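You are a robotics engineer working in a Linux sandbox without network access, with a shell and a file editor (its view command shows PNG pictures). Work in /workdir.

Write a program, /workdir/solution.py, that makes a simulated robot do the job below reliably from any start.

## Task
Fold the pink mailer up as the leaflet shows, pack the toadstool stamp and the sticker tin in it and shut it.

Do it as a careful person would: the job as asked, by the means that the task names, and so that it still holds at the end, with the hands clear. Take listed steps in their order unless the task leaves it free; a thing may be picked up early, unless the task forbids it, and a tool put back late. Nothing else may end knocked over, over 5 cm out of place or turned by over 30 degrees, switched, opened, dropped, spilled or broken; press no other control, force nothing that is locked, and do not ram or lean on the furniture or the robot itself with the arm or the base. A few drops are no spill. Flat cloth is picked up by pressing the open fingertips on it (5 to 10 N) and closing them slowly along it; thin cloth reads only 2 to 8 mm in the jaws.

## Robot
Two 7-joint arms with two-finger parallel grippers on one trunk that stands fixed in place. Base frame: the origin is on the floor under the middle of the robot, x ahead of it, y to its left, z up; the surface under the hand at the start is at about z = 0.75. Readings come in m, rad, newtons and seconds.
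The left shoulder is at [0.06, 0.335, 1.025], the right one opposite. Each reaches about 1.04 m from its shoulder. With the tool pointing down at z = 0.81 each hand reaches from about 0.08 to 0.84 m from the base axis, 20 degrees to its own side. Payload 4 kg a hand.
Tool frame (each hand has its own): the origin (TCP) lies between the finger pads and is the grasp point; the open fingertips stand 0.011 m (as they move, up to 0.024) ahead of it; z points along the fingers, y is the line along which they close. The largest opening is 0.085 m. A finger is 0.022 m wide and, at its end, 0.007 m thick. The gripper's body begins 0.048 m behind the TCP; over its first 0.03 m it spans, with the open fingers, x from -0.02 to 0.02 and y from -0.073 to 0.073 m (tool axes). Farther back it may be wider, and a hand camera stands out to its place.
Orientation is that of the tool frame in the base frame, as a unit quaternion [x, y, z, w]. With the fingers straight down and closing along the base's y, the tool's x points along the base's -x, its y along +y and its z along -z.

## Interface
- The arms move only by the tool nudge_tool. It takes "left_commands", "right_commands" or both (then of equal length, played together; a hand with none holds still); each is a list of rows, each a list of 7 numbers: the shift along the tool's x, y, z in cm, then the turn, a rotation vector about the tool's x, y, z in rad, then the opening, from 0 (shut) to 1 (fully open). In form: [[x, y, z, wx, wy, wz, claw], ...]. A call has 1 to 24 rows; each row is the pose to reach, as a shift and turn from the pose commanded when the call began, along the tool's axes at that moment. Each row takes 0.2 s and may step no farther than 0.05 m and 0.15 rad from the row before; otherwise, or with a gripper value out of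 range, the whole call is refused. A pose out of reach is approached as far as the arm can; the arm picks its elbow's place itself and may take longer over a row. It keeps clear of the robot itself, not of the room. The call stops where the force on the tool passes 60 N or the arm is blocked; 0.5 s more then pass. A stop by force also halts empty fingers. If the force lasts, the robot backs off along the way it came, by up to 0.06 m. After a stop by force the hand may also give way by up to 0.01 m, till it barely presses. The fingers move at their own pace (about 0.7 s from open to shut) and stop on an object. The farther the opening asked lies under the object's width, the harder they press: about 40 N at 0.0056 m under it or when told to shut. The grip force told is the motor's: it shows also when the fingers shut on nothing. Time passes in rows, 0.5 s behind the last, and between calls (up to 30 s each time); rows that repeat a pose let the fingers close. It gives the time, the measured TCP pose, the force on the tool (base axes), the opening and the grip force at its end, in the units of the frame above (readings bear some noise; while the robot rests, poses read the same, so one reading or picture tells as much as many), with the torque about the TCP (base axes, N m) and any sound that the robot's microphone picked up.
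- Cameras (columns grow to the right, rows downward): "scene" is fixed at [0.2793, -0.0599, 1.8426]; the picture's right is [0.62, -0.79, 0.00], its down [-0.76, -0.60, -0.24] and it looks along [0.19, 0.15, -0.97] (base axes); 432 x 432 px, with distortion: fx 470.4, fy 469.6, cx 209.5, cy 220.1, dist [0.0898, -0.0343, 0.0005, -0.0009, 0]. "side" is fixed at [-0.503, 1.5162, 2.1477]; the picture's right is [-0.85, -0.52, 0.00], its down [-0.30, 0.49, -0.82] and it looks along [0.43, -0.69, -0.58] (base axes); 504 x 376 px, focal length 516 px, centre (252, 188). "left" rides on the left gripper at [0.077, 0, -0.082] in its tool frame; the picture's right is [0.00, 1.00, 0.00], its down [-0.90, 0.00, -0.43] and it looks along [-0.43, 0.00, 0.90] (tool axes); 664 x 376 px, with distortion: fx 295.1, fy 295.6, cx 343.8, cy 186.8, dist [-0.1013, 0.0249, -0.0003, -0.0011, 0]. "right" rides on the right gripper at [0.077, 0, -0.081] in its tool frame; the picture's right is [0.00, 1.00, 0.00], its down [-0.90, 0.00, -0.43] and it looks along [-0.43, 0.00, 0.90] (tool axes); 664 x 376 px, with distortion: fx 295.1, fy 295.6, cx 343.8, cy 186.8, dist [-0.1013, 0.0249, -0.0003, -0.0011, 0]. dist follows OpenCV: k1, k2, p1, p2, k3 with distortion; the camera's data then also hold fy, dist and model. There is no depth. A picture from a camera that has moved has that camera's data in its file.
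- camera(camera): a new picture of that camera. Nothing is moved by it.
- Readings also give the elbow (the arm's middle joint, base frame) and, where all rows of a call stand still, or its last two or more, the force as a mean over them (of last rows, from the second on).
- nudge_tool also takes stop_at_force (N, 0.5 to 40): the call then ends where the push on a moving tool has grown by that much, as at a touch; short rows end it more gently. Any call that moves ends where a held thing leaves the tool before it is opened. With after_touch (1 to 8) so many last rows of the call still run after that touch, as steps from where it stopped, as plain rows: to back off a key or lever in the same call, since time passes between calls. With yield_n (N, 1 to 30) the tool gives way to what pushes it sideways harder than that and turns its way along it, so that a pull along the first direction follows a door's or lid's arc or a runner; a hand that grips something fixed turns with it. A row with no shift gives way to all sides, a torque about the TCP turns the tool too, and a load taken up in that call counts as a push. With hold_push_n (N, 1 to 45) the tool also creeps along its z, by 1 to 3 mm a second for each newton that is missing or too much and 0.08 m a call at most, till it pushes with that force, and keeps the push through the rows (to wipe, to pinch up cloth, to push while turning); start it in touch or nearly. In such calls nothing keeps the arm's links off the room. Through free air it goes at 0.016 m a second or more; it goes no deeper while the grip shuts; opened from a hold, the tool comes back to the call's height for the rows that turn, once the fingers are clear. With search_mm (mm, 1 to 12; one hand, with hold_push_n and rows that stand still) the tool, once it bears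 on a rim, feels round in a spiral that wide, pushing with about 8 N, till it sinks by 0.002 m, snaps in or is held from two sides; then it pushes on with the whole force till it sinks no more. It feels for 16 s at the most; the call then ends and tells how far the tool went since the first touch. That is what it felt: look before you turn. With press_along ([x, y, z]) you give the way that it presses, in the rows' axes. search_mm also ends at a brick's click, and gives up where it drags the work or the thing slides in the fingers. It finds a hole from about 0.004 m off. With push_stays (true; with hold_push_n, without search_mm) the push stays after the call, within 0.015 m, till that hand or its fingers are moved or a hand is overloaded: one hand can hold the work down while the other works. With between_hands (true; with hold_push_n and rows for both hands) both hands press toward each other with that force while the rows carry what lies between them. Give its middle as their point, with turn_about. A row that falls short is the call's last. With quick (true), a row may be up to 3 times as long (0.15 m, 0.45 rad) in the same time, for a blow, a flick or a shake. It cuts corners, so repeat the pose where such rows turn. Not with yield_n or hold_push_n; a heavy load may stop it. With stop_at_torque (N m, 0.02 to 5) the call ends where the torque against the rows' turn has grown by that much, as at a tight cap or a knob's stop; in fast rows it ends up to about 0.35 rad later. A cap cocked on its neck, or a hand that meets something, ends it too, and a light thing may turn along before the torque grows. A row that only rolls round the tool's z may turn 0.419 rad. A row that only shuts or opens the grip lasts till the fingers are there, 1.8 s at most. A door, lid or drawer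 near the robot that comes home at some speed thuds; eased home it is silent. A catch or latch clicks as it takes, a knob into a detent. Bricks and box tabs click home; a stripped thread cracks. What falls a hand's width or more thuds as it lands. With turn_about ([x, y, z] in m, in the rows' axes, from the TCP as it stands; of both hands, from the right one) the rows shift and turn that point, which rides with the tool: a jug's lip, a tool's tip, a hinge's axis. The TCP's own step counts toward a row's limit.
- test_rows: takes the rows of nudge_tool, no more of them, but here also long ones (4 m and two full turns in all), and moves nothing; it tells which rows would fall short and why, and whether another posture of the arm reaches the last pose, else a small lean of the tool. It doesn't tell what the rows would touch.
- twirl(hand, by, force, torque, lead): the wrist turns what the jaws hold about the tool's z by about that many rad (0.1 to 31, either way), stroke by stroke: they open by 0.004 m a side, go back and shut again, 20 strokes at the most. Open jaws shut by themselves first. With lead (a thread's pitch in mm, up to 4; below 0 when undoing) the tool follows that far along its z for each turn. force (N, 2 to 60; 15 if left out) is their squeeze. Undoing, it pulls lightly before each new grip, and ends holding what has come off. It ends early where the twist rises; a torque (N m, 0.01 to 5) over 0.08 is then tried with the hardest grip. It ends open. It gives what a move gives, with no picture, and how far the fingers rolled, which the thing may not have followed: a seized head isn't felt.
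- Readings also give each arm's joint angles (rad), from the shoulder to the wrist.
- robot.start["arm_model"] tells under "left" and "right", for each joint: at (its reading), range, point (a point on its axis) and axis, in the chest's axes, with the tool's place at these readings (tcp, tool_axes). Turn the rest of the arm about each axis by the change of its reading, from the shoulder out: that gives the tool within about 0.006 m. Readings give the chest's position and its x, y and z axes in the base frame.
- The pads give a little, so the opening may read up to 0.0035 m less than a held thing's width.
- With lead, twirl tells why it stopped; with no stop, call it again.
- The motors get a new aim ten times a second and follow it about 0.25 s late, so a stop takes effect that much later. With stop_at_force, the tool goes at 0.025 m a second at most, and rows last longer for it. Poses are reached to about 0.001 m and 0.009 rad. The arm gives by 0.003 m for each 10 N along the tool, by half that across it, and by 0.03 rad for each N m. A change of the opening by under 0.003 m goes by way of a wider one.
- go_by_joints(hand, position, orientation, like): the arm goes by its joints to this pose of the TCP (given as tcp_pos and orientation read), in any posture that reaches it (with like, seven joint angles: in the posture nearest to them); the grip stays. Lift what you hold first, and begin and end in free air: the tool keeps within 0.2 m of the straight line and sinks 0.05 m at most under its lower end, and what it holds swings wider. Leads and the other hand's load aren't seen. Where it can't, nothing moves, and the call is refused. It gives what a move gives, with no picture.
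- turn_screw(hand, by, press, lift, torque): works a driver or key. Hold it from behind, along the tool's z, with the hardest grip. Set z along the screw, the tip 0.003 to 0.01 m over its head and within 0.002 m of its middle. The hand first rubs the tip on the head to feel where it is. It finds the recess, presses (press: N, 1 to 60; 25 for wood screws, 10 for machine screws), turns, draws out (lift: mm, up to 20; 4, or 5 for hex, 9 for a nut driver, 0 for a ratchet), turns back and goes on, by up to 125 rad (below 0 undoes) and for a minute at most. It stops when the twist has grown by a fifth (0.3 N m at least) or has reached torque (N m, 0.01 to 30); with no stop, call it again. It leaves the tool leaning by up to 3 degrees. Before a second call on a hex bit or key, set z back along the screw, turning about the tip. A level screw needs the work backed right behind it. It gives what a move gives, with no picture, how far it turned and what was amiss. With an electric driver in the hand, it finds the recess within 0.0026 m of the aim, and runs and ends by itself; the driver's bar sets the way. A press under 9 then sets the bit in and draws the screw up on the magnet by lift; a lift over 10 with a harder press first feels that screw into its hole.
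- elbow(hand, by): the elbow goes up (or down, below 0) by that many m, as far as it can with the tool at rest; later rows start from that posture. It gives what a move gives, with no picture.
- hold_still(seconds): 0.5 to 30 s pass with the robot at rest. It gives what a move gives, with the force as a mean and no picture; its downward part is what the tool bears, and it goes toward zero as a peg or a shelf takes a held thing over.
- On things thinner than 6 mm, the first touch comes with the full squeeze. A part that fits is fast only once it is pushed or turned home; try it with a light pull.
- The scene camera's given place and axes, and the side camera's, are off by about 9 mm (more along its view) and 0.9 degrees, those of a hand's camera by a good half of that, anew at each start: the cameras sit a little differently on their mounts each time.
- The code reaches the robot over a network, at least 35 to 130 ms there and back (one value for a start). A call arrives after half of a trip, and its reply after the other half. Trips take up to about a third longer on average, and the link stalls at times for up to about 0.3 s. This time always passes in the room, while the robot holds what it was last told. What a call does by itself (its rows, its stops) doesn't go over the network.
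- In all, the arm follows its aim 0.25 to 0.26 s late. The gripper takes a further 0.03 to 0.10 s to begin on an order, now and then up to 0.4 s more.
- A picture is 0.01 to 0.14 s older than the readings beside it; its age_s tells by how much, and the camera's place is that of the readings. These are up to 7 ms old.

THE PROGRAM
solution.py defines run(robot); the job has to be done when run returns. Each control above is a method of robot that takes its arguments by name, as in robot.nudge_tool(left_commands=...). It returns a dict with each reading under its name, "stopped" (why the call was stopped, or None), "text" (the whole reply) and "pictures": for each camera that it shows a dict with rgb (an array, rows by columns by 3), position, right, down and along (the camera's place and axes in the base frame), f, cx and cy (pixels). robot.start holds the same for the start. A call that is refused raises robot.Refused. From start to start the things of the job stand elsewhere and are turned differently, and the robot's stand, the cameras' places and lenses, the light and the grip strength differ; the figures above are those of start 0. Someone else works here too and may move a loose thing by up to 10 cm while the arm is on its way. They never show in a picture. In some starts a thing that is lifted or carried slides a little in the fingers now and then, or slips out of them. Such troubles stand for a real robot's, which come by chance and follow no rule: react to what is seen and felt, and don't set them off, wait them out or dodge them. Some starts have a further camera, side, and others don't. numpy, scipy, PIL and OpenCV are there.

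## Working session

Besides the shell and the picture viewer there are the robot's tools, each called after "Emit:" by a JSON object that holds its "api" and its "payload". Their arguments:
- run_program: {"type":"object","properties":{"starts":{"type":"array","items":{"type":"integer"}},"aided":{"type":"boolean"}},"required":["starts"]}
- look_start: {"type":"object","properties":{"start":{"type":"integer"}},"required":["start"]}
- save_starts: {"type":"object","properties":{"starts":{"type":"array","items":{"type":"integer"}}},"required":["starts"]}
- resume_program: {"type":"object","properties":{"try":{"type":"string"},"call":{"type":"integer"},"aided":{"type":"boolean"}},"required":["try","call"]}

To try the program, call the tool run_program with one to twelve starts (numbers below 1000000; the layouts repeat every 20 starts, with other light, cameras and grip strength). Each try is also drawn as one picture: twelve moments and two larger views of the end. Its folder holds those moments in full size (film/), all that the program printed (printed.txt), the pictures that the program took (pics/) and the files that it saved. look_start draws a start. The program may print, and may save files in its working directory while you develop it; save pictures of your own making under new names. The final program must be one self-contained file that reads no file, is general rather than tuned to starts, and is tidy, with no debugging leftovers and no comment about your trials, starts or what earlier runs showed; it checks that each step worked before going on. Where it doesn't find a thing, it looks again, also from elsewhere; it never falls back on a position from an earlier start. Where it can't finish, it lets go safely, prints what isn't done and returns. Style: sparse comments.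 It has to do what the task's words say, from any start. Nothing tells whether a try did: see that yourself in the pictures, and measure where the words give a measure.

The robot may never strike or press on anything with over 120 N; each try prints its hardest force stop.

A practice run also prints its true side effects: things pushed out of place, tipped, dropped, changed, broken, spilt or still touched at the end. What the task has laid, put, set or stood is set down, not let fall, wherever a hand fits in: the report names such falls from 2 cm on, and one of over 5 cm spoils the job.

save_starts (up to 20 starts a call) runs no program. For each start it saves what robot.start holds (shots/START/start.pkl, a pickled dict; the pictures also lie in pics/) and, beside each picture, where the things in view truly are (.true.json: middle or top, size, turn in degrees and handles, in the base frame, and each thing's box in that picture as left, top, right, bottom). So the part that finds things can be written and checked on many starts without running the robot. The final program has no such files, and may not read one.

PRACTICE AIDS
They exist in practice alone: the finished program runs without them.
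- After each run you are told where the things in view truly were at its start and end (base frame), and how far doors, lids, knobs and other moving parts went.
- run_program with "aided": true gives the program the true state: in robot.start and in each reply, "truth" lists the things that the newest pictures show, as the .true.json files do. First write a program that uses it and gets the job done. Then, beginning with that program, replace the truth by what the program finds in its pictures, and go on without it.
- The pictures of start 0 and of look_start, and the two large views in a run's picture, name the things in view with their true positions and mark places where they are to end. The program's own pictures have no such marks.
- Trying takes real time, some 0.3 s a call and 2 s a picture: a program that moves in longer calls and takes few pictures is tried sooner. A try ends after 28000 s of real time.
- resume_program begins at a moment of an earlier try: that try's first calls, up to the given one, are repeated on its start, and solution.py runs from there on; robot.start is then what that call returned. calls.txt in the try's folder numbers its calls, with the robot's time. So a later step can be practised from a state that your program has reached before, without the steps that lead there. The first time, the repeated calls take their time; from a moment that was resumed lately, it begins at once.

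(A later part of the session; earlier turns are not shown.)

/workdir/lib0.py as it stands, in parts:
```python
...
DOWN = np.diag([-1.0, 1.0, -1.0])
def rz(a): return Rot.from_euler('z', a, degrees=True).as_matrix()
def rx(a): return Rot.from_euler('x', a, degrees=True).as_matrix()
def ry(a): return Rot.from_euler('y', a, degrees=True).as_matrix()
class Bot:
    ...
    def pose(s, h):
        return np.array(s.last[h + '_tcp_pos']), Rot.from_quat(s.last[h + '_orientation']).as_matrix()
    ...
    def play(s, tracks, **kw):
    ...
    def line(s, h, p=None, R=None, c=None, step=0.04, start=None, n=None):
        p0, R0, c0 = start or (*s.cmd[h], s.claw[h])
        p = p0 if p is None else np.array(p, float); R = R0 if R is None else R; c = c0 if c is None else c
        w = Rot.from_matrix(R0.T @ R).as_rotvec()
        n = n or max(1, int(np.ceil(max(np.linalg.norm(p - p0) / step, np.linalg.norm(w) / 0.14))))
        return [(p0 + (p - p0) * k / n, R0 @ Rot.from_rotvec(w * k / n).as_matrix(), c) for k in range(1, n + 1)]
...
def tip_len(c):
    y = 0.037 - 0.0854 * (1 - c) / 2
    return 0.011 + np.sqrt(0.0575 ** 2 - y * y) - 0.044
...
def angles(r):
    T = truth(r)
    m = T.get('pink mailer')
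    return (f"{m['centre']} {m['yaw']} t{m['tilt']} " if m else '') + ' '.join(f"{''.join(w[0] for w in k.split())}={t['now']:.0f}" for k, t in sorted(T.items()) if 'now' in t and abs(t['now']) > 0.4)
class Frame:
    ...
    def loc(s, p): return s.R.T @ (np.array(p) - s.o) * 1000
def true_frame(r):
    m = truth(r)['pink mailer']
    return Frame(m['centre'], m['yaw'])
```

Emit:
{"api": "run_program", "payload": {"starts": [5], "aided": true}}

```text
start 5: the program ran to its end; ended at 11 s after 8 calls; force stops 0; side effects: mailer is still touched; picture: runs/005_start5/film.png
truly, at the start (base frame, m): pink mailer middle [0.426, -0.031, 0.751], turned -92.0 degrees; toadstool stamp middle [0.508, 0.376, 0.759], turned -102.0 degrees; pink mailer inside top [0.43, -0.031, 0.753], turned -92.0 degrees; sticker tin middle [0.428, -0.413, 0.758], turned -43.0 degrees; pink mailer right inner wall middle [0.419, -0.214, 0.751], turned to 0.0 degrees (shut 90.0, open 0.0); pink mailer left inner wall middle [0.433, 0.152, 0.751], turned to 0.0 degrees (shut 90.0, open 0.0); pink mailer left back ear middle [0.512, 0.074, 0.751], turned to 0.0 degrees (shut 90.0, open 0.0); pink mailer left wall top middle [0.432, 0.12, 0.751], turned to 0.0 degrees (shut 90.0, open 0.0); pink mailer right wall top middle [0.42, -0.182, 0.751], turned to 0.0 degrees (shut 90.0, open 0.0); pink mailer left outer wall middle [0.431, 0.087, 0.751], turned to -0.0 degrees (shut 90.0, open 0.0); pink mailer right back ear middle [0.503, -0.142, 0.751], turned to 0.0 degrees (shut 90.0, open 0.0); pink mailer left lid wing middle [0.595, 0.061, 0.751], turned to 0.0 degrees (shut 90.0, open 0.0); pink mailer right outer wall middle [0.421, -0.149, 0.751], turned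 to -0.0 degrees (shut 90.0, open 0.0); pink mailer right lid wing middle [0.587, -0.136, 0.751], turned to 0.0 degrees (shut 90.0, open 0.0); pink mailer right front ear middle [0.34, -0.136, 0.751], turned to -0.0 degrees (shut 90.0, open 0.0); pink mailer left front ear middle [0.349, 0.081, 0.751], turned to -0.0 degrees (shut 90.0, open 0.0)
truly, at the end (base frame, m): pink mailer middle [0.427, -0.031, 0.751], turned -93.0 degrees; toadstool stamp middle [0.508, 0.376, 0.759], turned -102.0 degrees; pink mailer inside top [0.431, -0.031, 0.753], turned -93.0 degrees; sticker tin middle [0.428, -0.413, 0.758], turned -43.0 degrees; pink mailer right outer wall middle [0.422, -0.149, 0.751], turned to 0.0 degrees (shut 90.0, open 0.0); pink mailer front wall middle [0.344, -0.027, 0.752], turned to 1.1 degrees (shut 90.0, open 0.0); pink mailer right back ear middle [0.504, -0.143, 0.751], turned to 0.0 degrees (shut 90.0, open 0.0); pink mailer right wall top middle [0.42, -0.181, 0.752], turned to -0.0 degrees (shut 90.0, open 0.0); pink mailer left front ear middle [0.35, 0.081, 0.752], turned to -0.0 degrees (shut 90.0, open 0.0); pink mailer back wall middle [0.51, -0.034, 0.751], turned to 0.0 degrees (shut 90.0, open 0.0); pink mailer right front ear middle [0.34, -0.135, 0.752], turned to 0.0 degrees (shut 90.0, open 0.0); pink mailer right inner wall middle [0.419, -0.214, 0.752], turned to -0.0 degrees (shut 90.0, open 0.0); pink mailer left outer wall middle [0.432, 0.087, 0.752], turned to -0.0 degrees (shut 90.0, open 0.0); pink mailer right lid wing middle [0.587, -0.136, 0.752], turned to 0.0 degrees (shut 90.0, open 0.0); pink mailer left wall top middle [0.433, 0.12, 0.752], turned to -0.0 degrees (shut 90.0, open 0.0); pink mailer lid middle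 [0.591, -0.038, 0.752], turned to -0.0 degrees (shut 90.0, open 0.0)
truly, parts that move: pink mailer right inner wall turns from 90 (shut) to 0 (open) degrees: 0 at the start, 0 to 0 on the way, -0 at the end; pink mailer left inner wall turns from 90 (shut) to 0 (open) degrees: 0 at the start, 0 to 0 on the way, 0 at the end; pink mailer left back ear turns from 90 (shut) to 0 (open) degrees: 0 at the start, 0 to 0 on the way, 0 at the end; pink mailer left wall top turns from 90 (shut) to 0 (open) degrees: 0 at the start, 0 to 0 on the way, -0 at the end; pink mailer right wall top turns from 90 (shut) to 0 (open) degrees: 0 at the start, 0 to 0 on the way, -0 at the end; pink mailer left outer wall turns from 90 (shut) to 0 (open) degrees: -0 at the start, -0 to -0 on the way, -0 at the end; pink mailer right back ear turns from 90 (shut) to 0 (open) degrees: 0 at the start, 0 to 0 on the way, 0 at the end; pink mailer left lid wing turns from 90 (shut) to 0 (open) degrees: 0 at the start, 0 to 0 on the way, 0 at the end
hold 3.9 tip [65.4 19.1  8.1] F [ 0.7 -0.7  2.8] Fr [ 0.7 -0.7  2.8] [0.426, -0.031, 0.751] -92.0 t0 
hold 4.7 tip [65.4 19.   7.6] F [ 1.9 -2.3 16.1] Fr [ 1.9 -2.3 16.1] [0.426, -0.031, 0.751] -92.0 t0 
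low 5.9 tip [ -39.3 -126.     2.1] F [-0.8 -0.3 -0.5] Fr [ 1.  -2.9 15.8] [0.426, -0.031, 0.751] -92.0 t0 
push 7.1 tip [ -39.7 -123.1    2.2] F [-0.8 -3.  -0.6] Fr [ 1.7 -2.3 17.2] [0.426, -0.031, 0.751] -92.0 t0 
75, 1.99, 0.565, 0.583, 1.737]
left_elbow: [0.2904, 0.1865, 1.3463]
right_tcp_pos: [0.4424, -0.109, 0.7786]
right_orientation: [0.694, 0.672, 0.186, -0.178]
right_force: [-2.4, -1.6, 17.2]
right_mean force: [-2.83, -1.24, 17.01]
right_wrist_torque: [-0.02, 0.1, -0.01]
right_grip_width: 0.0
right_grip_force: 23.2
right_joint angles: [-0.328, 0.881, -0.738, 2.059, 0.159, 0.237, 1.222]
right_elbow: [0.3643, -0.4402, 1.2925]
left joints allow a turn about the tool's z of: [1.92, -6.283]
chest position: [-0.0003, 0.0001, 1.0248]
chest axes: [[1.0, 0.0, 0.0004], [0.0, 1.0, 0.0], [-0.0004, 0.0, 1.0]]
lift 10.6 tip [ -39.2 -107.8   15.5] F [-0.1  0.3  0.5] Fr [ 1.6 -3.  18.5] [0.427, -0.031, 0.751] -93.0 t0 fw=1
```

```bash
cd /workdir; cat > exp.py <<'E'
def run(robot):
    b = Bot(robot); F = true_frame(robot.start)
    L = tip_len(0)
    def tcp(q, R): return F.p(*q) - R[:, 2] * L
    def tip(h):
        p, R = b.pose(h); return F.loc(p + R[:, 2] * L)
    def rep(tag, h='left'):
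        r = b.last
        print(tag, r['time'], 'tip', tip(h).round(1), 'F', (F.R.T @ r.get(h + '_mean force', r[h + '_force'])).round(1), 'Fr', (F.R.T @ r['right_force']).round(0), angles(r))
    def go(q, n=1, hold=3):
        t = b.line('left', tcp(q, Rl), Rl, n=n); b.play({'left': t + [t[-1]] * hold})
    Rr = F.R @ ry(30) @ DOWN
    Rl = F.R @ rz(90) @ DOWN
    b.play({'right': b.line('right', tcp((65, 0, 30), Rr), Rr, 0), 'left': b.line('left', tcp((-40, -130, 60), Rl), Rl, 0)})
    b.go('right', tcp((65, 0, 9), Rr))
    b.go('right', tcp((65, 0, -1), Rr)); rep('hold', 'right')
    robot.camera(camera='scene')
    go((-40, -127, -0.8), 3); rep('low')
    go((-40, -123, -0.5), 3); rep('in')
    go((-40, -121.5, -0.3)); rep('in')
    go((-40, -121, -0.3)); rep('in')
    for w in (1, 2, 3, 5, 7, 10, 14, 20, 26, 32):
        go((-40, -53.6 - 11 - np.sqrt(56.4 ** 2 - w * w), w)); rep(w)
    robot.camera(camera='left')
E
cat lib0.py exp.py > solution.py
```

```text
(no output)
```

Emit:
{"api": "run_program", "payload": {"starts": [5], "aided": true}}

```text
start 5: the program ran to its end; ended at 26 s after 19 calls; force stops 0; side effects: mailer is still touched; picture: runs/006_start5/film.png
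truly, at the start (base frame, m): pink mailer middle [0.426, -0.031, 0.751], turned -92.0 degrees; toadstool stamp middle [0.508, 0.376, 0.759], turned -102.0 degrees; pink mailer inside top [0.43, -0.031, 0.753], turned -92.0 degrees; sticker tin middle [0.428, -0.413, 0.758], turned -43.0 degrees; pink mailer right inner wall middle [0.419, -0.214, 0.751], turned to 0.0 degrees (shut 90.0, open 0.0); pink mailer left inner wall middle [0.433, 0.152, 0.751], turned to 0.0 degrees (shut 90.0, open 0.0); pink mailer left back ear middle [0.512, 0.074, 0.751], turned to 0.0 degrees (shut 90.0, open 0.0); pink mailer left wall top middle [0.432, 0.12, 0.751], turned to 0.0 degrees (shut 90.0, open 0.0); pink mailer right wall top middle [0.42, -0.182, 0.751], turned to 0.0 degrees (shut 90.0, open 0.0); pink mailer left outer wall middle [0.431, 0.087, 0.751], turned to -0.0 degrees (shut 90.0, open 0.0); pink mailer right back ear middle [0.503, -0.142, 0.751], turned to 0.0 degrees (shut 90.0, open 0.0); pink mailer left lid wing middle [0.595, 0.061, 0.751], turned to 0.0 degrees (shut 90.0, open 0.0); pink mailer right outer wall middle [0.421, -0.149, 0.751], turned to -0.0 degrees (shut 90.0, open 0.0); pink mailer right lid wing middle [0.587, -0.136, 0.751], turned to 0.0 degrees (shut 90.0, open 0.0); pink mailer right front ear middle [0.34, -0.136, 0.751], turned to -0.0 degrees (shut 90.0, open 0.0); pink mailer left front ear middle [0.349, 0.081, 0.751], turned to -0.0 degrees (shut 90.0, open 0.0)
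truly, at the end (base frame, m): pink mailer middle [0.427, -0.03, 0.751], turned -93.0 degrees; toadstool stamp middle [0.508, 0.376, 0.759], turned -102.0 degrees; pink mailer inside top [0.431, -0.031, 0.753], turned -93.0 degrees; sticker tin middle [0.428, -0.413, 0.758], turned -43.0 degrees; pink mailer right outer wall middle [0.422, -0.148, 0.751], turned to 0.0 degrees (shut 90.0, open 0.0); pink mailer front wall middle [0.344, -0.027, 0.752], turned to 0.8 degrees (shut 90.0, open 0.0); pink mailer right wall top middle [0.42, -0.181, 0.752], turned to -0.0 degrees (shut 90.0, open 0.0); pink mailer right front ear middle [0.341, -0.135, 0.752], turned to 0.0 degrees (shut 90.0, open 0.0); pink mailer right back ear middle [0.504, -0.142, 0.751], turned to 0.0 degrees (shut 90.0, open 0.0); pink mailer left front ear middle [0.35, 0.081, 0.752], turned to -0.0 degrees (shut 90.0, open 0.0); pink mailer right inner wall middle [0.419, -0.213, 0.752], turned to -0.0 degrees (shut 90.0, open 0.0); pink mailer back wall middle [0.51, -0.034, 0.751], turned to 0.0 degrees (shut 90.0, open 0.0); pink mailer left outer wall middle [0.432, 0.087, 0.751], turned to -0.0 degrees (shut 90.0, open 0.0); pink mailer right lid wing middle [0.587, -0.136, 0.752], turned to 0.0 degrees (shut 90.0, open 0.0); pink mailer left wall top middle [0.434, 0.12, 0.752], turned to -0.0 degrees (shut 90.0, open 0.0); pink mailer lid middle [0.591, -0.038, 0.752], turned to -0.0 degrees (shut 90.0, open 0.0)
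truly, parts that move: pink mailer right inner wall turns from 90 (shut) to 0 (open) degrees: 0 at the start, 0 to 0 on the way, -0 at the end; pink mailer left inner wall turns from 90 (shut) to 0 (open) degrees: 0 at the start, 0 to 0 on the way, 0 at the end; pink mailer left back ear turns from 90 (shut) to 0 (open) degrees: 0 at the start, 0 to 0 on the way, 0 at the end; pink mailer left wall top turns from 90 (shut) to 0 (open) degrees: 0 at the start, 0 to 0 on the way, -0 at the end; pink mailer right wall top turns from 90 (shut) to 0 (open) degrees: 0 at the start, 0 to 0 on the way, -0 at the end; pink mailer left outer wall turns from 90 (shut) to 0 (open) degrees: -0 at the start, -0 to -0 on the way, -0 at the end; pink mailer right back ear turns from 90 (shut) to 0 (open) degrees: 0 at the start, 0 to 0 on the way, 0 at the end; pink mailer left lid wing turns from 90 (shut) to 0 (open) degrees: 0 at the start, 0 to 0 on the way, 0 at the end
hold 4.7 tip [65.3 -0.1  7.4] F [ 3.1 -3.5 23.9] Fr [ 3. -3. 24.] [0.426, -0.031, 0.751] -92.0 t0 
low 6.7 tip [ -39.1 -126.6   -0.1] F [-0.3 -0.  -0.3] Fr [ 2. -4. 24.] [0.426, -0.031, 0.751] -92.0 t0 
in 8.5 tip [ -39.7 -123.2   -0.1] F [-0.1  0.  -0.1] Fr [ 2. -4. 24.] [0.426, -0.031, 0.751] -92.0 t0 
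in 10.0 tip [ -39.8 -123.     0.1] F [-0.9 -2.1  0.4] Fr [ 2. -4. 23.] [0.426, -0.031, 0.751] -92.0 t0 
in 11.5 tip [ -40.  -122.7    0.1] F [-0.7 -3.5  0.7] Fr [ 2. -4. 24.] [0.426, -0.031, 0.751] -92.0 t0 
1 12.9 tip [ -39.9 -122.5    0.6] F [-0.5 -2.4 -0.1] Fr [ 3. -4. 25.] [0.427, -0.031, 0.751] -92.0 t0 fw=1
2 14.3 tip [ -40.1 -122.3    1.8] F [-0.8 -2.8 -0.5] Fr [ 2. -4. 24.] [0.427, -0.031, 0.751] -92.0 t0 fw=2
3 15.8 tip [ -40.2 -122.     2.4] F [-1.  -2.7 -1.1] Fr [ 2. -2. 24.] [0.427, -0.031, 0.751] -93.0 t0 fw=2
5 17.2 tip [ -39.8 -122.     5.2] F [-0.5 -2.2 -1. ] Fr [ 1. -3. 25.] [0.427, -0.031, 0.751] -93.0 t0 fw=4
7 18.6 tip [ -39.3 -120.5    7.4] F [-0.  -0.4 -0.1] Fr [ 2. -2. 24.] [0.427, -0.031, 0.751] -93.0 t0 fw=1
10 20.1 tip [ -40.1 -120.4   10.2] F [ 0.2  0.1 -0. ] Fr [ 1. -2. 25.] [0.427, -0.031, 0.751] -93.0 t0 fw=1
14 21.5 tip [ -40.2 -119.2   14.2] F [ 0.   0.  -0.1] Fr [ 2. -3. 25.] [0.427, -0.03, 0.751] -93.0 t0 fw=1
20 23.0 tip [ -40.5 -117.6   19.5] F [ 0.4 -0.   0.3] Fr [ 2. -2. 24.] [0.427, -0.03, 0.751] -93.0 t0 fw=1
26 24.4 tip [ -40.1 -115.2   26.1] F [ 0.3  0.2 -0. ] Fr [ 2. -3. 25.] [0.427, -0.03, 0.751] -93.0 t0 fw=1
32 25.8 tip [ -39.9 -111.7   32. ] F [-0.1  0.1  0.3] Fr [ 2. -2. 25.] [0.427, -0.03, 0.751] -93.0 t0 fw=1
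```

```bash
cd /workdir; cat > exp.py <<'E'
def run(robot):
    b = Bot(robot); F = true_frame(robot.start)
    L = tip_len(0)
    def tcp(q, R, c=0): return F.p(*q) - R[:, 2] * tip_len(c)
    def tip(h):
        p, R = b.pose(h); return F.loc(p + R[:, 2] * tip_len(b.claw[h]))
    def rep(tag, h='left'):
        r = b.last
        print(tag, 'tip', tip(h).round(1), 'F', (F.R.T @ r.get(h + '_mean force', r[h + '_force'])).round(1), 'Fr', (F.R.T @ r['right_force']).round(0), angles(r))
    def go(q, n=1, hold=3):
        t = b.line('left', tcp(q, Rl), Rl, n=n); b.play({'left': t + [t[-1]] * hold})
    Rr = F.R @ rx(-30) @ ry(0) @ rz(-90) @ DOWN
    Rl = F.R @ rz(90) @ DOWN
    b.play({'right': b.line('right', tcp((0, 40, 30), Rr, 1), Rr, 1), 'left': b.line('left', tcp((-30, -130, 60), Rl), Rl, 0)})
    b.go('right', tcp((0, 40, 9), Rr, 1))
    b.go('right', tcp((0, 40, -1), Rr, 1)); rep('hold', 'right')
    robot.camera(camera='scene')
    go((-30, -127, -0.8), 3); rep('low')
    go((-30, -120, -0.3), 5); rep('in')
    for w in (2, 4, 7, 10, 14, 20, 26, 32):
        go((-30, -53.6 - 11 - np.sqrt(55.4 ** 2 - w * w), w), 2); rep(w)
    robot.camera(camera='left')
E
cat lib0.py exp.py > solution.py
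```

```text
(no output)
```

Emit:
{"api": "run_program", "payload": {"starts": [5], "aided": true}}

```text
start 5: the program ran to its end; ended at 22 s after 15 calls; force stops 0; side effects: none; picture: runs/007_start5/film.png
truly, at the start (base frame, m): pink mailer middle [0.426, -0.031, 0.751], turned -92.0 degrees; toadstool stamp middle [0.508, 0.376, 0.759], turned -102.0 degrees; pink mailer inside top [0.43, -0.031, 0.753], turned -92.0 degrees; sticker tin middle [0.428, -0.413, 0.758], turned -43.0 degrees; pink mailer right inner wall middle [0.419, -0.214, 0.751], turned to 0.0 degrees (shut 90.0, open 0.0); pink mailer left inner wall middle [0.433, 0.152, 0.751], turned to 0.0 degrees (shut 90.0, open 0.0); pink mailer left back ear middle [0.512, 0.074, 0.751], turned to 0.0 degrees (shut 90.0, open 0.0); pink mailer left wall top middle [0.432, 0.12, 0.751], turned to 0.0 degrees (shut 90.0, open 0.0); pink mailer right wall top middle [0.42, -0.182, 0.751], turned to 0.0 degrees (shut 90.0, open 0.0); pink mailer left outer wall middle [0.431, 0.087, 0.751], turned to -0.0 degrees (shut 90.0, open 0.0); pink mailer right back ear middle [0.503, -0.142, 0.751], turned to 0.0 degrees (shut 90.0, open 0.0); pink mailer left lid wing middle [0.595, 0.061, 0.751], turned to 0.0 degrees (shut 90.0, open 0.0); pink mailer right outer wall middle [0.421, -0.149, 0.751], turned to -0.0 degrees (shut 90.0, open 0.0); pink mailer right lid wing middle [0.587, -0.136, 0.751], turned to 0.0 degrees (shut 90.0, open 0.0); pink mailer right front ear middle [0.34, -0.136, 0.751], turned to -0.0 degrees (shut 90.0, open 0.0); pink mailer left front ear middle [0.349, 0.081, 0.751], turned to -0.0 degrees (shut 90.0, open 0.0)
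truly, at the end (base frame, m): pink mailer middle [0.43, -0.031, 0.752], turned -93.0 degrees; toadstool stamp middle [0.508, 0.376, 0.759], turned -102.0 degrees; pink mailer inside top [0.434, -0.031, 0.753], turned -93.0 degrees; sticker tin middle [0.428, -0.413, 0.758], turned -43.0 degrees; pink mailer front wall middle [0.347, -0.028, 0.752], turned to -0.0 degrees (shut 90.0, open 0.0); pink mailer left front ear middle [0.353, 0.081, 0.752], turned to 0.0 degrees (shut 90.0, open 0.0); pink mailer right wall top middle [0.423, -0.182, 0.752], turned to -0.0 degrees (shut 90.0, open 0.0); pink mailer right outer wall middle [0.425, -0.149, 0.752], turned to 0.0 degrees (shut 90.0, open 0.0); pink mailer right front ear middle [0.344, -0.136, 0.752], turned to 0.0 degrees (shut 90.0, open 0.0); pink mailer left outer wall middle [0.435, 0.087, 0.752], turned to 0.0 degrees (shut 90.0, open 0.0); pink mailer right back ear middle [0.507, -0.143, 0.752], turned to 0.0 degrees (shut 90.0, open 0.0); pink mailer right inner wall middle [0.422, -0.214, 0.752], turned to -0.0 degrees (shut 90.0, open 0.0); pink mailer left wall top middle [0.437, 0.12, 0.752], turned to -0.0 degrees (shut 90.0, open 0.0); pink mailer right lid wing middle [0.591, -0.137, 0.751], turned to 0.0 degrees (shut 90.0, open 0.0); pink mailer left inner wall middle [0.438, 0.152, 0.752], turned to -0.0 degrees (shut 90.0, open 0.0); pink mailer back wall middle [0.513, -0.035, 0.751], turned to 0.0 degrees (shut 90.0, open 0.0)
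truly, parts that move: pink mailer right inner wall turns from 90 (shut) to 0 (open) degrees: 0 at the start, 0 to 0 on the way, -0 at the end; pink mailer left inner wall turns from 90 (shut) to 0 (open) degrees: 0 at the start, 0 to 0 on the way, -0 at the end; pink mailer left back ear turns from 90 (shut) to 0 (open) degrees: 0 at the start, 0 to 0 on the way, 0 at the end; pink mailer left wall top turns from 90 (shut) to 0 (open) degrees: 0 at the start, 0 to 0 on the way, -0 at the end; pink mailer right wall top turns from 90 (shut) to 0 (open) degrees: 0 at the start, 0 to 0 on the way, -0 at the end; pink mailer left outer wall turns from 90 (shut) to 0 (open) degrees: -0 at the start, -0 to -0 on the way, 0 at the end; pink mailer right back ear turns from 90 (shut) to 0 (open) degrees: 0 at the start, 0 to 0 on the way, 0 at the end; pink mailer left lid wing turns from 90 (shut) to 0 (open) degrees: 0 at the start, 0 to 0 on the way, 0 at the end
  !! right hand out of reach, approached as far as the arm can row 11 (row 11: joint 6, 7 at its end (1 is at the shoulder); short by 0.012 m and 0.122 rad)
hold tip [134.3  39.5 137. ] F [-0.3 -0.  -0.4] Fr [-0. -0. -0.] [0.426, -0.031, 0.751] -92.0 t0 
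low tip [ -28.4 -126.7   -0.4] F [0.2 0.3 0. ] Fr [ 0. -0.  0.] [0.426, -0.031, 0.751] -92.0 t0 
in tip [ -29.6 -120.2   -0.3] F [ 0.  -0.3 -0. ] Fr [-0. -0. -0.] [0.429, -0.031, 0.752] -93.0 t0 
2 tip [ -29.6 -120.     1.9] F [-0.1 -0.   0. ] Fr [ 1.  0. -0.] [0.429, -0.031, 0.752] -93.0 t0 
4 tip [ -29.4 -119.6    3.5] F [ 0.1 -0.3 -0. ] Fr [-1.  1.  0.] [0.43, -0.031, 0.752] -93.0 t0 
7 tip [ -29.4 -119.5    6.4] F [-0.  -0.1 -0. ] Fr [-0.  0. -0.] [0.43, -0.031, 0.752] -93.0 t0 
10 tip [ -29.1 -119.     9.6] F [ 0.1 -0.1  0.2] Fr [ 0.  0. -0.] [0.43, -0.031, 0.752] -93.0 t0 
14 tip [ -29.6 -118.2   13.7] F [ 0.  -0.   0.1] Fr [-0.  0. -1.] [0.43, -0.031, 0.752] -93.0 t0 
20 tip [ -29.9 -116.4   19.9] F [0.1 0.2 0.1] Fr [ 1.  1. -0.] [0.43, -0.031, 0.752] -93.0 t0 
26 tip [ -30.  -113.9   26.2] F [-0.1 -0.   0.4] Fr [ 0. -0. -1.] [0.43, -0.031, 0.752] -93.0 t0 
32 tip [ -30.7 -109.9   32. ] F [-0.1 -0.1  0. ] Fr [ 1. -0. -0.] [0.43, -0.031, 0.752] -93.0 t0
```

```bash
cd /workdir; python3 - <<'E'
s=open('exp.py').read()
s=s.replace("Rr = F.R @ rx(-30) @ ry(0) @ rz(-90) @ DOWN","Rr = F.R @ ry(35) @ DOWN").replace("(0, 40, ","(10, 5, ")
s=s.replace("""    robot.camera(camera='left')
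""","""    robot.camera(camera='left')
""")
open('exp.py','w').write(s)
E
cat lib0.py exp.py > solution.py
```

```text
(no output)
```

Emit:
{"api": "run_program", "payload": {"starts": [5], "aided": true}}

```text
start 5: the program ran to its end; ended at 22 s after 15 calls; force stops 0; side effects: mailer is still touched; picture: runs/008_start5/film.png
truly, at the start (base frame, m): pink mailer middle [0.426, -0.031, 0.751], turned -92.0 degrees; toadstool stamp middle [0.508, 0.376, 0.759], turned -102.0 degrees; pink mailer inside top [0.43, -0.031, 0.753], turned -92.0 degrees; sticker tin middle [0.428, -0.413, 0.758], turned -43.0 degrees; pink mailer right inner wall middle [0.419, -0.214, 0.751], turned to 0.0 degrees (shut 90.0, open 0.0); pink mailer left inner wall middle [0.433, 0.152, 0.751], turned to 0.0 degrees (shut 90.0, open 0.0); pink mailer left back ear middle [0.512, 0.074, 0.751], turned to 0.0 degrees (shut 90.0, open 0.0); pink mailer left wall top middle [0.432, 0.12, 0.751], turned to 0.0 degrees (shut 90.0, open 0.0); pink mailer right wall top middle [0.42, -0.182, 0.751], turned to 0.0 degrees (shut 90.0, open 0.0); pink mailer left outer wall middle [0.431, 0.087, 0.751], turned to -0.0 degrees (shut 90.0, open 0.0); pink mailer right back ear middle [0.503, -0.142, 0.751], turned to 0.0 degrees (shut 90.0, open 0.0); pink mailer left lid wing middle [0.595, 0.061, 0.751], turned to 0.0 degrees (shut 90.0, open 0.0); pink mailer right outer wall middle [0.421, -0.149, 0.751], turned to -0.0 degrees (shut 90.0, open 0.0); pink mailer right lid wing middle [0.587, -0.136, 0.751], turned to 0.0 degrees (shut 90.0, open 0.0); pink mailer right front ear middle [0.34, -0.136, 0.751], turned to -0.0 degrees (shut 90.0, open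 0.0); pink mailer left front ear middle [0.349, 0.081, 0.751], turned to -0.0 degrees (shut 90.0, open 0.0)
truly, at the end (base frame, m): pink mailer middle [0.426, -0.031, 0.751], turned -92.0 degrees; toadstool stamp middle [0.508, 0.376, 0.759], turned -102.0 degrees; pink mailer inside top [0.43, -0.031, 0.753], turned -92.0 degrees; sticker tin middle [0.428, -0.413, 0.758], turned -43.0 degrees; pink mailer front wall middle [0.344, -0.027, 0.751], turned to 0.0 degrees (shut 90.0, open 0.0); pink mailer back wall middle [0.509, -0.034, 0.751], turned to 0.0 degrees (shut 90.0, open 0.0); pink mailer left front ear middle [0.349, 0.081, 0.752], turned to 0.0 degrees (shut 90.0, open 0.0); pink mailer right outer wall middle [0.421, -0.148, 0.751], turned to 0.0 degrees (shut 90.0, open 0.0); pink mailer right back ear middle [0.503, -0.142, 0.752], turned to 0.0 degrees (shut 90.0, open 0.0); pink mailer right front ear middle [0.34, -0.136, 0.752], turned to 0.0 degrees (shut 90.0, open 0.0); pink mailer right wall top middle [0.42, -0.181, 0.752], turned to -0.0 degrees (shut 90.0, open 0.0); pink mailer left outer wall middle [0.431, 0.087, 0.751], turned to 0.0 degrees (shut 90.0, open 0.0); pink mailer left back ear middle [0.512, 0.074, 0.752], turned to 0.0 degrees (shut 90.0, open 0.0); pink mailer lid middle [0.591, -0.037, 0.752], turned to -0.0 degrees (shut 90.0, open 0.0); pink mailer right inner wall middle [0.419, -0.214, 0.752], turned to -0.0 degrees (shut 90.0, open 0.0); pink mailer left wall top middle [0.432, 0.12, 0.752], turned to -0.0 degrees (shut 90.0, open 0.0)
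truly, parts that move: pink mailer right inner wall turns from 90 (shut) to 0 (open) degrees: 0 at the start, 0 to 0 on the way, -0 at the end; pink mailer left inner wall turns from 90 (shut) to 0 (open) degrees: 0 at the start, 0 to 0 on the way, 0 at the end; pink mailer left back ear turns from 90 (shut) to 0 (open) degrees: 0 at the start, 0 to 0 on the way, 0 at the end; pink mailer left wall top turns from 90 (shut) to 0 (open) degrees: 0 at the start, 0 to 0 on the way, -0 at the end; pink mailer right wall top turns from 90 (shut) to 0 (open) degrees: 0 at the start, 0 to 0 on the way, -0 at the end; pink mailer left outer wall turns from 90 (shut) to 0 (open) degrees: -0 at the start, -0 to -0 on the way, 0 at the end; pink mailer right back ear turns from 90 (shut) to 0 (open) degrees: 0 at the start, 0 to 0 on the way, 0 at the end; pink mailer left lid wing turns from 90 (shut) to 0 (open) degrees: 0 at the start, 0 to 0 on the way, 0 at the end
hold tip [10.3  4.9  8.5] F [ 3.3 -1.8 25.4] Fr [ 3. -2. 25.] [0.426, -0.031, 0.751] -92.0 t0 
low tip [ -29.  -126.6    0.4] F [-0.2 -0.  -0.5] Fr [ 3. -2. 24.] [0.426, -0.031, 0.751] -92.0 t0 
in tip [ -29.6 -123.2   -0.4] F [-0.7 -5.6  1.4] Fr [ 3. -2. 25.] [0.426, -0.031, 0.751] -92.0 t0 
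2 tip [ -29.7 -123.     1.1] F [-0.2 -5.4 -0.6] Fr [ 3. -2. 25.] [0.426, -0.031, 0.751] -92.0 t0 fw=1
4 tip [ -29.7 -123.     2.4] F [-0.5 -5.1 -0.7] Fr [ 3. -1. 25.] [0.426, -0.031, 0.751] -92.0 t0 fw=3
7 tip [ -29.8 -122.9    5.6] F [-0.3 -5.1 -1.5] Fr [ 3. -1. 26.] [0.426, -0.031, 0.751] -92.0 t0 fw=6
10 tip [ -29.9 -122.3    8.4] F [-0.2 -5.1 -1.7] Fr [ 3. -2. 25.] [0.426, -0.031, 0.751] -92.0 t0 fw=8
14 tip [ -29.8 -118.4   14. ] F [ 0.2 -0.   0.1] Fr [ 4. -1. 25.] [0.426, -0.031, 0.751] -92.0 t0 
20 tip [ -30.  -116.5   20.3] F [-0.2  0.2 -0.2] Fr [ 4. -2. 25.] [0.426, -0.031, 0.751] -92.0 t0 
26 tip [ -29.9 -113.8   26.1] F [-0.1 -0.2 -0.2] Fr [ 3. -2. 25.] [0.426, -0.031, 0.751] -92.0 t0 
32 tip [ -29.8 -110.7   32.5] F [ 0.1 -0.3 -0.2] Fr [ 3. -1. 26.] [0.426, -0.031, 0.751] -92.0 t0
```

```bash
cd /workdir; cat > exp.py <<'E'
def run(robot):
    b = Bot(robot); F = true_frame(robot.start)
    def tcp(q, R, c=0): return F.p(*q) - R[:, 2] * tip_len(c)
    def tip(h):
        p, R = b.pose(h); return F.loc(p + R[:, 2] * tip_len(b.claw[h]))
    def rep(tag, h='left'):
        r = b.last
        print(tag, 'tip', tip(h).round(1), 'F', (F.R.T @ r.get(h + '_mean force', r[h + '_force'])).round(1), 'Fr', (F.R.T @ r['right_force']).round(0), angles(r))
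    def go(q, n=1, hold=3):
        t = b.line('left', tcp(q, Rl), Rl, n=n); b.play({'left': t + [t[-1]] * hold})
    Rr = F.R @ ry(40) @ DOWN
    Rl = F.R @ rz(90) @ DOWN
    b.play({'right': b.line('right', tcp((45, 10, 30), Rr, 0.8), Rr, 0.8), 'left': b.line('left', tcp((-30, -130, 60), Rl), Rl, 0)})
    b.go('right', tcp((45, 10, 9), Rr, 0.8))
    b.go('right', tcp((45, 10, -5), Rr, 0.8)); rep('hold', 'right')
    robot.camera(camera='scene')
    go((-30, -127, -0.8), 3); rep('low')
    go((-30, -116.5, -0.3), 5); rep('in')
    for a in (4, 8, 12, 16, 20, 25, 30, 36):
        t = np.radians(a)
        go((-30, -53.6 - 11 - 52 * np.cos(t) - 1.5 * np.sin(t), 1.5 + 52 * np.sin(t) - 1.5 * np.cos(t) + 1), 2); rep(a)
    go((-30, -135, 25), 5); rep('off')
    b.play({'left': [(*b.cmd['left'], 0)] * 20}); rep('wait')
    robot.camera(camera='left')
E
cat lib0.py exp.py > solution.py
```

```text
(no output)
```

Emit:
{"api": "run_program", "payload": {"starts": [5], "aided": true}}

```text
start 5: the program ran to its end; ended at 30 s after 17 calls; force stops 0; side effects: mailer is still touched; picture: runs/009_start5/film.png
truly, at the start (base frame, m): pink mailer middle [0.426, -0.031, 0.751], turned -92.0 degrees; toadstool stamp middle [0.508, 0.376, 0.759], turned -102.0 degrees; pink mailer inside top [0.43, -0.031, 0.753], turned -92.0 degrees; sticker tin middle [0.428, -0.413, 0.758], turned -43.0 degrees; pink mailer right inner wall middle [0.419, -0.214, 0.751], turned to 0.0 degrees (shut 90.0, open 0.0); pink mailer left inner wall middle [0.433, 0.152, 0.751], turned to 0.0 degrees (shut 90.0, open 0.0); pink mailer left back ear middle [0.512, 0.074, 0.751], turned to 0.0 degrees (shut 90.0, open 0.0); pink mailer left wall top middle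 [0.432, 0.12, 0.751], turned to 0.0 degrees (shut 90.0, open 0.0); pink mailer right wall top middle [0.42, -0.182, 0.751], turned to 0.0 degrees (shut 90.0, open 0.0); pink mailer left outer wall middle [0.431, 0.087, 0.751], turned to -0.0 degrees (shut 90.0, open 0.0); pink mailer right back ear middle [0.503, -0.142, 0.751], turned to 0.0 degrees (shut 90.0, open 0.0); pink mailer left lid wing middle [0.595, 0.061, 0.751], turned to 0.0 degrees (shut 90.0, open 0.0); pink mailer right outer wall middle [0.421, -0.149, 0.751], turned to -0.0 degrees (shut 90.0, open 0.0); pink mailer right lid wing middle [0.587, -0.136, 0.751], turned to 0.0 degrees (shut 90.0, open 0.0); pink mailer right front ear middle [0.34, -0.136, 0.751], turned to -0.0 degrees (shut 90.0, open 0.0); pink mailer left front ear middle [0.349, 0.081, 0.751], turned to -0.0 degrees (shut 90.0, open 0.0)
truly, at the end (base frame, m): pink mailer middle [0.427, -0.03, 0.751], turned -93.0 degrees; toadstool stamp middle [0.508, 0.376, 0.759], turned -102.0 degrees; pink mailer inside top [0.431, -0.031, 0.753], turned -93.0 degrees; sticker tin middle [0.428, -0.413, 0.758], turned -43.0 degrees; pink mailer right outer wall middle [0.422, -0.148, 0.752], turned to 0.1 degrees (shut 90.0, open 0.0); pink mailer front wall middle [0.345, -0.026, 0.752], turned to 0.0 degrees (shut 90.0, open 0.0); pink mailer right back ear middle [0.504, -0.143, 0.752], turned to 0.0 degrees (shut 90.0, open 0.0); pink mailer back wall middle [0.51, -0.034, 0.751], turned to 0.0 degrees (shut 90.0, open 0.0); pink mailer right wall top middle [0.42, -0.181, 0.752], turned to -0.0 degrees (shut 90.0, open 0.0); pink mailer right front ear middle [0.341, -0.135, 0.752], turned to 0.0 degrees (shut 90.0, open 0.0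); pink mailer left front ear middle [0.351, 0.082, 0.752], turned to -0.0 degrees (shut 90.0, open 0.0); pink mailer right inner wall middle [0.419, -0.213, 0.752], turned to -0.0 degrees (shut 90.0, open 0.0); pink mailer right lid wing middle [0.587, -0.137, 0.752], turned to 0.0 degrees (shut 90.0, open 0.0); pink mailer lid middle [0.592, -0.038, 0.752], turned to -0.0 degrees (shut 90.0, open 0.0); pink mailer left outer wall middle [0.433, 0.087, 0.752], turned to 0.1 degrees (shut 90.0, open 0.0); pink mailer left back ear middle [0.514, 0.074, 0.752], turned to -0.0 degrees (shut 90.0, open 0.0)
truly, parts that move: pink mailer right inner wall turns from 90 (shut) to 0 (open) degrees: 0 at the start, 0 to 0 on the way, -0 at the end; pink mailer left inner wall turns from 90 (shut) to 0 (open) degrees: 0 at the start, 0 to 0 on the way, 0 at the end; pink mailer left back ear turns from 90 (shut) to 0 (open) degrees: 0 at the start, 0 to 0 on the way, -0 at the end; pink mailer left wall top turns from 90 (shut) to 0 (open) degrees: 0 at the start, 0 to 0 on the way, -0 at the end; pink mailer right wall top turns from 90 (shut) to 0 (open) degrees: 0 at the start, 0 to 0 on the way, -0 at the end; pink mailer left outer wall turns from 90 (shut) to 0 (open) degrees: -0 at the start, -0 to 0.1 on the way, 0.1 at the end; pink mailer right back ear turns from 90 (shut) to 0 (open) degrees: 0 at the start, 0 to 0 on the way, 0 at the end; pink mailer left lid wing turns from 90 (shut) to 0 (open) degrees: 0 at the start, 0 to 0 on the way, 0 at the end
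hold tip [45.   9.1  8.2] F [ 4.8 -3.5 38.1] Fr [ 5. -4. 38.] [0.426, -0.031, 0.751] -92.0 t0 
low tip [ -28.8 -126.9   -0. ] F [-0.   0.4 -0.1] Fr [ 4. -3. 37.] [0.426, -0.031, 0.751] -92.0 t0 
in tip [ -29.7 -122.8   -0.2] F [-0.1 -9.9  2.1] Fr [ 4. -3. 37.] [0.426, -0.031, 0.751] -92.0 t0 
4 tip [ -29.9 -122.2    3.1] F [-0.4 -8.2 -0.6] Fr [ 5. -3. 38.] [0.427, -0.031, 0.751] -93.0 t0 fw=3
8 tip [ -30.4 -121.6    6.2] F [-0.1 -8.1 -1.1] Fr [ 2. -2. 37.] [0.427, -0.031, 0.751] -93.0 t0 fw=6
12 tip [ -30.6 -121.     9.4] F [-0.9 -8.7 -1.2] Fr [ 3. -2. 38.] [0.427, -0.031, 0.751] -93.0 t0 fw=10
16 tip [ -29.8 -120.    13.8] F [-0.6 -6.7 -1.7] Fr [ 3. -2. 38.] [0.427, -0.03, 0.751] -93.0 t0 fw=11
20 tip [ -30.  -114.3   18.6] F [-0.1 -0.2  0.2] Fr [ 3. -2. 39.] [0.427, -0.03, 0.751] -93.0 t0 
25 tip [ -30.1 -112.4   23.3] F [-0.4  0.1  0.1] Fr [ 3. -2. 38.] [0.427, -0.03, 0.751] -93.0 t0 
30 tip [ -30.4 -110.7   27.2] F [0.  0.1 0.1] Fr [ 3. -3. 37.] [0.427, -0.03, 0.751] -93.0 t0 
36 tip [ -30.5 -108.5   32.2] F [-0.2 -0.1 -0.4] Fr [ 3. -2. 38.] [0.427, -0.03, 0.751] -93.0 t0 
off tip [ -29.9 -135.7   24.9] F [ 0.1 -0.2  0.1] Fr [ 2. -2. 39.] [0.427, -0.03, 0.751] -93.0 t0 
wait tip [ -29.9 -135.8   24.8] F [-0.1 -0.1 -0.1] Fr [ 3. -3. 38.] [0.427, -0.03, 0.751] -93.0 t0
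```

```bash
cd /workdir; cat > exp.py <<'E'
def run(robot):
    b = Bot(robot); F = true_frame(robot.start)
    h = 'left'
    def rep(tag):
        r = b.last; p, R = b.pose(h); w = r[h + '_grip_width']; t = p + R[:, 2] * tip_len(w / 0.0854)
        print(tag, 'A', F.loc(t + sg * R[:, 1] * w / 2).round(1), 'B', F.loc(t - sg * R[:, 1] * w / 2).round(1), 'w', w, r[h + '_grip_force'], 'F', (F.R.T @ r.get(h + '_mean force', r[h + '_force'])).round(1), 'M', (F.R.T @ r[h + '_wrist_torque']).round(2), angles(r))
    R0 = F.R @ DOWN
    sg = -1
    def pose(A, B, u=-35):
        A = np.array(A, float); B = np.array(B, float); d = B - A; w = np.linalg.norm(d) / 1000
        R = F.R @ rx(np.degrees(np.arctan2(d[1], d[0]))) @ DOWN
        c = w / 0.0854
        return F.p(u, *(A + B) / 2) - R[:, 2] * tip_len(c), R, c
    def go(A, B, n=2, hold=3):
        p, R, c = pose(A, B)
        t = b.line(h, p, R, c, n=n); b.play({h: t + [t[-1]] * hold})
    p, R, c = pose((-116, 40), (-33, 43))
    b.play({'right': b.line('right', [0.45, -0.35, 1.0]), 'left': b.line('left', p, R, c)})
    robot.camera(camera='scene')
    go((-116, 0), (-33, 3.5), 4); rep('low')
    go((-116, -2), (-33, -4), 2); rep('press')
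    go((-110, -2), (-33, -4), 2); rep('in')
    for k, a in enumerate((4, 8, 12, 16, 20, 25, 30, 36, 45)):
        t = np.radians(a)
        go((-53.6 - 56.5 * np.cos(t) - 1.5 * np.sin(t), 1.5 + 56.5 * np.sin(t) - 1.5 * np.cos(t) + 1), (-36 - k, -4)); rep(a)
    p, R = b.cmd[h]
    b.go(h, p - R[:, 2] * 0.06, c=1); rep('off')
    robot.camera(camera='left')
E
cat lib0.py exp.py > solution.py
```

```text
(no output)
```

Emit:
{"api": "run_program", "payload": {"starts": [5], "aided": true}}

```text
start 5: the program ran to its end; ended at 23 s after 16 calls; force stops 0; side effects: none; picture: runs/010_start5/film.png
truly, at the start (base frame, m): pink mailer middle [0.426, -0.031, 0.751], turned -92.0 degrees; toadstool stamp middle [0.508, 0.376, 0.759], turned -102.0 degrees; pink mailer inside top [0.43, -0.031, 0.753], turned -92.0 degrees; sticker tin middle [0.428, -0.413, 0.758], turned -43.0 degrees; pink mailer right inner wall middle [0.419, -0.214, 0.751], turned to 0.0 degrees (shut 90.0, open 0.0); pink mailer left inner wall middle [0.433, 0.152, 0.751], turned to 0.0 degrees (shut 90.0, open 0.0); pink mailer left back ear middle [0.512, 0.074, 0.751], turned to 0.0 degrees (shut 90.0, open 0.0); pink mailer left wall top middle [0.432, 0.12, 0.751], turned to 0.0 degrees (shut 90.0, open 0.0); pink mailer right wall top middle [0.42, -0.182, 0.751], turned to 0.0 degrees (shut 90.0, open 0.0); pink mailer left outer wall middle [0.431, 0.087, 0.751], turned to -0.0 degrees (shut 90.0, open 0.0); pink mailer right back ear middle [0.503, -0.142, 0.751], turned to 0.0 degrees (shut 90.0, open 0.0); pink mailer left lid wing middle [0.595, 0.061, 0.751], turned to 0.0 degrees (shut 90.0, open 0.0); pink mailer right outer wall middle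 [0.421, -0.149, 0.751], turned to -0.0 degrees (shut 90.0, open 0.0); pink mailer right lid wing middle [0.587, -0.136, 0.751], turned to 0.0 degrees (shut 90.0, open 0.0); pink mailer right front ear middle [0.34, -0.136, 0.751], turned to -0.0 degrees (shut 90.0, open 0.0); pink mailer left front ear middle [0.349, 0.081, 0.751], turned to -0.0 degrees (shut 90.0, open 0.0)
truly, at the end (base frame, m): pink mailer middle [0.412, -0.029, 0.751], turned -92.0 degrees; toadstool stamp middle [0.508, 0.376, 0.759], turned -102.0 degrees; pink mailer inside top [0.416, -0.029, 0.753], turned -92.0 degrees; sticker tin middle [0.428, -0.413, 0.758], turned -43.0 degrees; pink mailer front wall middle [0.33, -0.027, 0.752], turned to 0.1 degrees (shut 90.0, open 0.0); pink mailer left front ear middle [0.334, 0.082, 0.752], turned to 0.0 degrees (shut 90.0, open 0.0); pink mailer left outer wall middle [0.416, 0.089, 0.752], turned to 0.0 degrees (shut 90.0, open 0.0); pink mailer left wall top middle [0.416, 0.122, 0.752], turned to -0.0 degrees (shut 90.0, open 0.0); pink mailer back wall middle [0.495, -0.031, 0.751], turned to -0.0 degrees (shut 90.0, open 0.0); pink mailer right front ear middle [0.328, -0.135, 0.752], turned to 0.0 degrees (shut 90.0, open 0.0); pink mailer left back ear middle [0.497, 0.077, 0.752], turned to 0.0 degrees (shut 90.0, open 0.0); pink mailer left inner wall middle [0.417, 0.154, 0.752], turned to -0.0 degrees (shut 90.0, open 0.0); pink mailer right outer wall middle [0.409, -0.147, 0.752], turned to 0.0 degrees (shut 90.0, open 0.0); pink mailer right wall top middle [0.408, -0.18, 0.752], turned to -0.0 degrees (shut 90.0, open 0.0); pink mailer right back ear middle [0.491, -0.14, 0.752], turned to 0.1 degrees (shut 90.0, open 0.0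); pink mailer lid middle [0.577, -0.034, 0.751], turned to 0.0 degrees (shut 90.0, open 0.0)
truly, parts that move: pink mailer right inner wall turns from 90 (shut) to 0 (open) degrees: 0 at the start, 0 to 0 on the way, 0 at the end; pink mailer left inner wall turns from 90 (shut) to 0 (open) degrees: 0 at the start, 0 to 0 on the way, -0 at the end; pink mailer left back ear turns from 90 (shut) to 0 (open) degrees: 0 at the start, 0 to 0 on the way, 0 at the end; pink mailer left wall top turns from 90 (shut) to 0 (open) degrees: 0 at the start, 0 to 0 on the way, -0 at the end; pink mailer right wall top turns from 90 (shut) to 0 (open) degrees: 0 at the start, 0 to 0 on the way, -0 at the end; pink mailer left outer wall turns from 90 (shut) to 0 (open) degrees: -0 at the start, -0 to 0.2 on the way, 0 at the end; pink mailer right back ear turns from 90 (shut) to 0 (open) degrees: 0 at the start, 0 to 0.1 on the way, 0.1 at the end; pink mailer left lid wing turns from 90 (shut) to 0 (open) degrees: 0 at the start, 0 to 0 on the way, 0 at the end
low A [ -33.6 -116.6   -0. ] B [-33.6 -31.5   3.5] w 0.0852 0.0 F [ 0.1 -0.1 -0.1] M [-0.    0.01  0.01] [0.426, -0.031, 0.751] -92.0 t0 
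press A [ -33.5 -114.8    2.3] B [-33.6 -28.9   1.9] w 0.0859 1.3 F [0.1 1.4 7.6] M [ 0.36  0.02 -0.03] [0.426, -0.031, 0.751] -92.0 t0 
stopped: stopped in row 4 (left hand): the held thing left the tool; the commanded pose is now the measured one
in A [ -33.1 -105.7    2.8] B [-33.4 -31.9   2.7] w 0.0738 0.5 F [ 0.8  2.5 11.8] M [0.07 0.02 0.04] [0.426, -0.031, 0.751] -92.0 t0 
4 A [ -33.8 -106.    10. ] B [-33.9 -30.2   2.3] w 0.0762 5.5 F [ 0.2  4.2 12.2] M [ 0.52 -0.   -0.01] [0.426, -0.031, 0.751] -92.0 t0 
8 A [ -33.8 -105.9   14.7] B [-34.  -30.7   2.3] w 0.0762 5.0 F [-1.   4.6 11.5] M [ 0.56 -0.01  0.  ] [0.425, -0.031, 0.751] -92.0 t0 
12 A [ -34.9 -107.8   15.3] B [-35.1 -33.6  -2. ] w 0.0762 1.8 F [0.1 2.7 6.7] M [ 0.2  -0.01 -0.01] [0.419, -0.03, 0.751] -92.0 t0 
16 A [ -35.  -107.4   18.4] B [-35.  -36.4  -2.9] w 0.0741 1.1 F [-0.8  1.4  4. ] M [ 0.11  0.01 -0.05] [0.417, -0.03, 0.751] -92.0 t0 
20 A [ -34.8 -106.4   22.9] B [-34.9 -37.4  -2.8] w 0.0737 1.0 F [-0.2  1.2  3.8] M [0.13 0.   0.01] [0.417, -0.03, 0.751] -92.0 t0 
25 A [ -35.6 -104.5   26.5] B [-35.6 -38.9  -3.5] w 0.0721 0.9 F [-0.3  1.7  3.5] M [ 0.09 -0.01  0.03] [0.416, -0.029, 0.751] -92.0 t0 
  !! left hand out of reach, approached as far as the arm can row 3 (row 3: joint 6, 7 at its end (1 is at the shoulder); short by 0.003 m and 0.035 rad)
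30 A [ -35.5 -105.8   30.3] B [-36.1 -41.7  -2.7] w 0.0721 1.6 F [-0.1  1.6  2.8] M [ 0.09 -0.02 -0.01] [0.415, -0.029, 0.751] -92.0 t0 
  !! left hand out of reach, approached as far as the arm can row 2 (row 2: joint 6, 7 at its end (1 is at the shoulder); short by 0.004 m and 0.07 rad)
36 A [ -34.7 -107.2   31.6] B [-35.8 -45.9  -2.4] w 0.0701 0.6 F [1.  1.4 3.8] M [ 0.14 -0.03 -0.05] [0.412, -0.029, 0.751] -92.0 t0 
  !! left hand out of reach, approached as far as the arm can row 1 (row 1: joint 6, 7 at its end (1 is at the shoulder); short by 0.003 m and 0.052 rad)
45 A [ -34.5 -107.9   32.2] B [-35.9 -46.8  -2.2] w 0.0701 1.2 F [2.  1.6 2.9] M [ 0.09 -0.03 -0.05] [0.412, -0.029, 0.751] -92.0 t0 
  !! left hand out of reach, approached as far as the arm can row 1 (row 1: joint 6, 7 at its end (1 is at the shoulder); short by 0.011 m and 0.0 rad)
off A [ -35.2 -104.6   57.7] B [-37.5 -30.5  15.8] w 0.0852 0.0 F [ 0.2  0.  -0.5] M [-0.01 -0.01  0.01] [0.412, -0.029, 0.751] -92.0 t0
```

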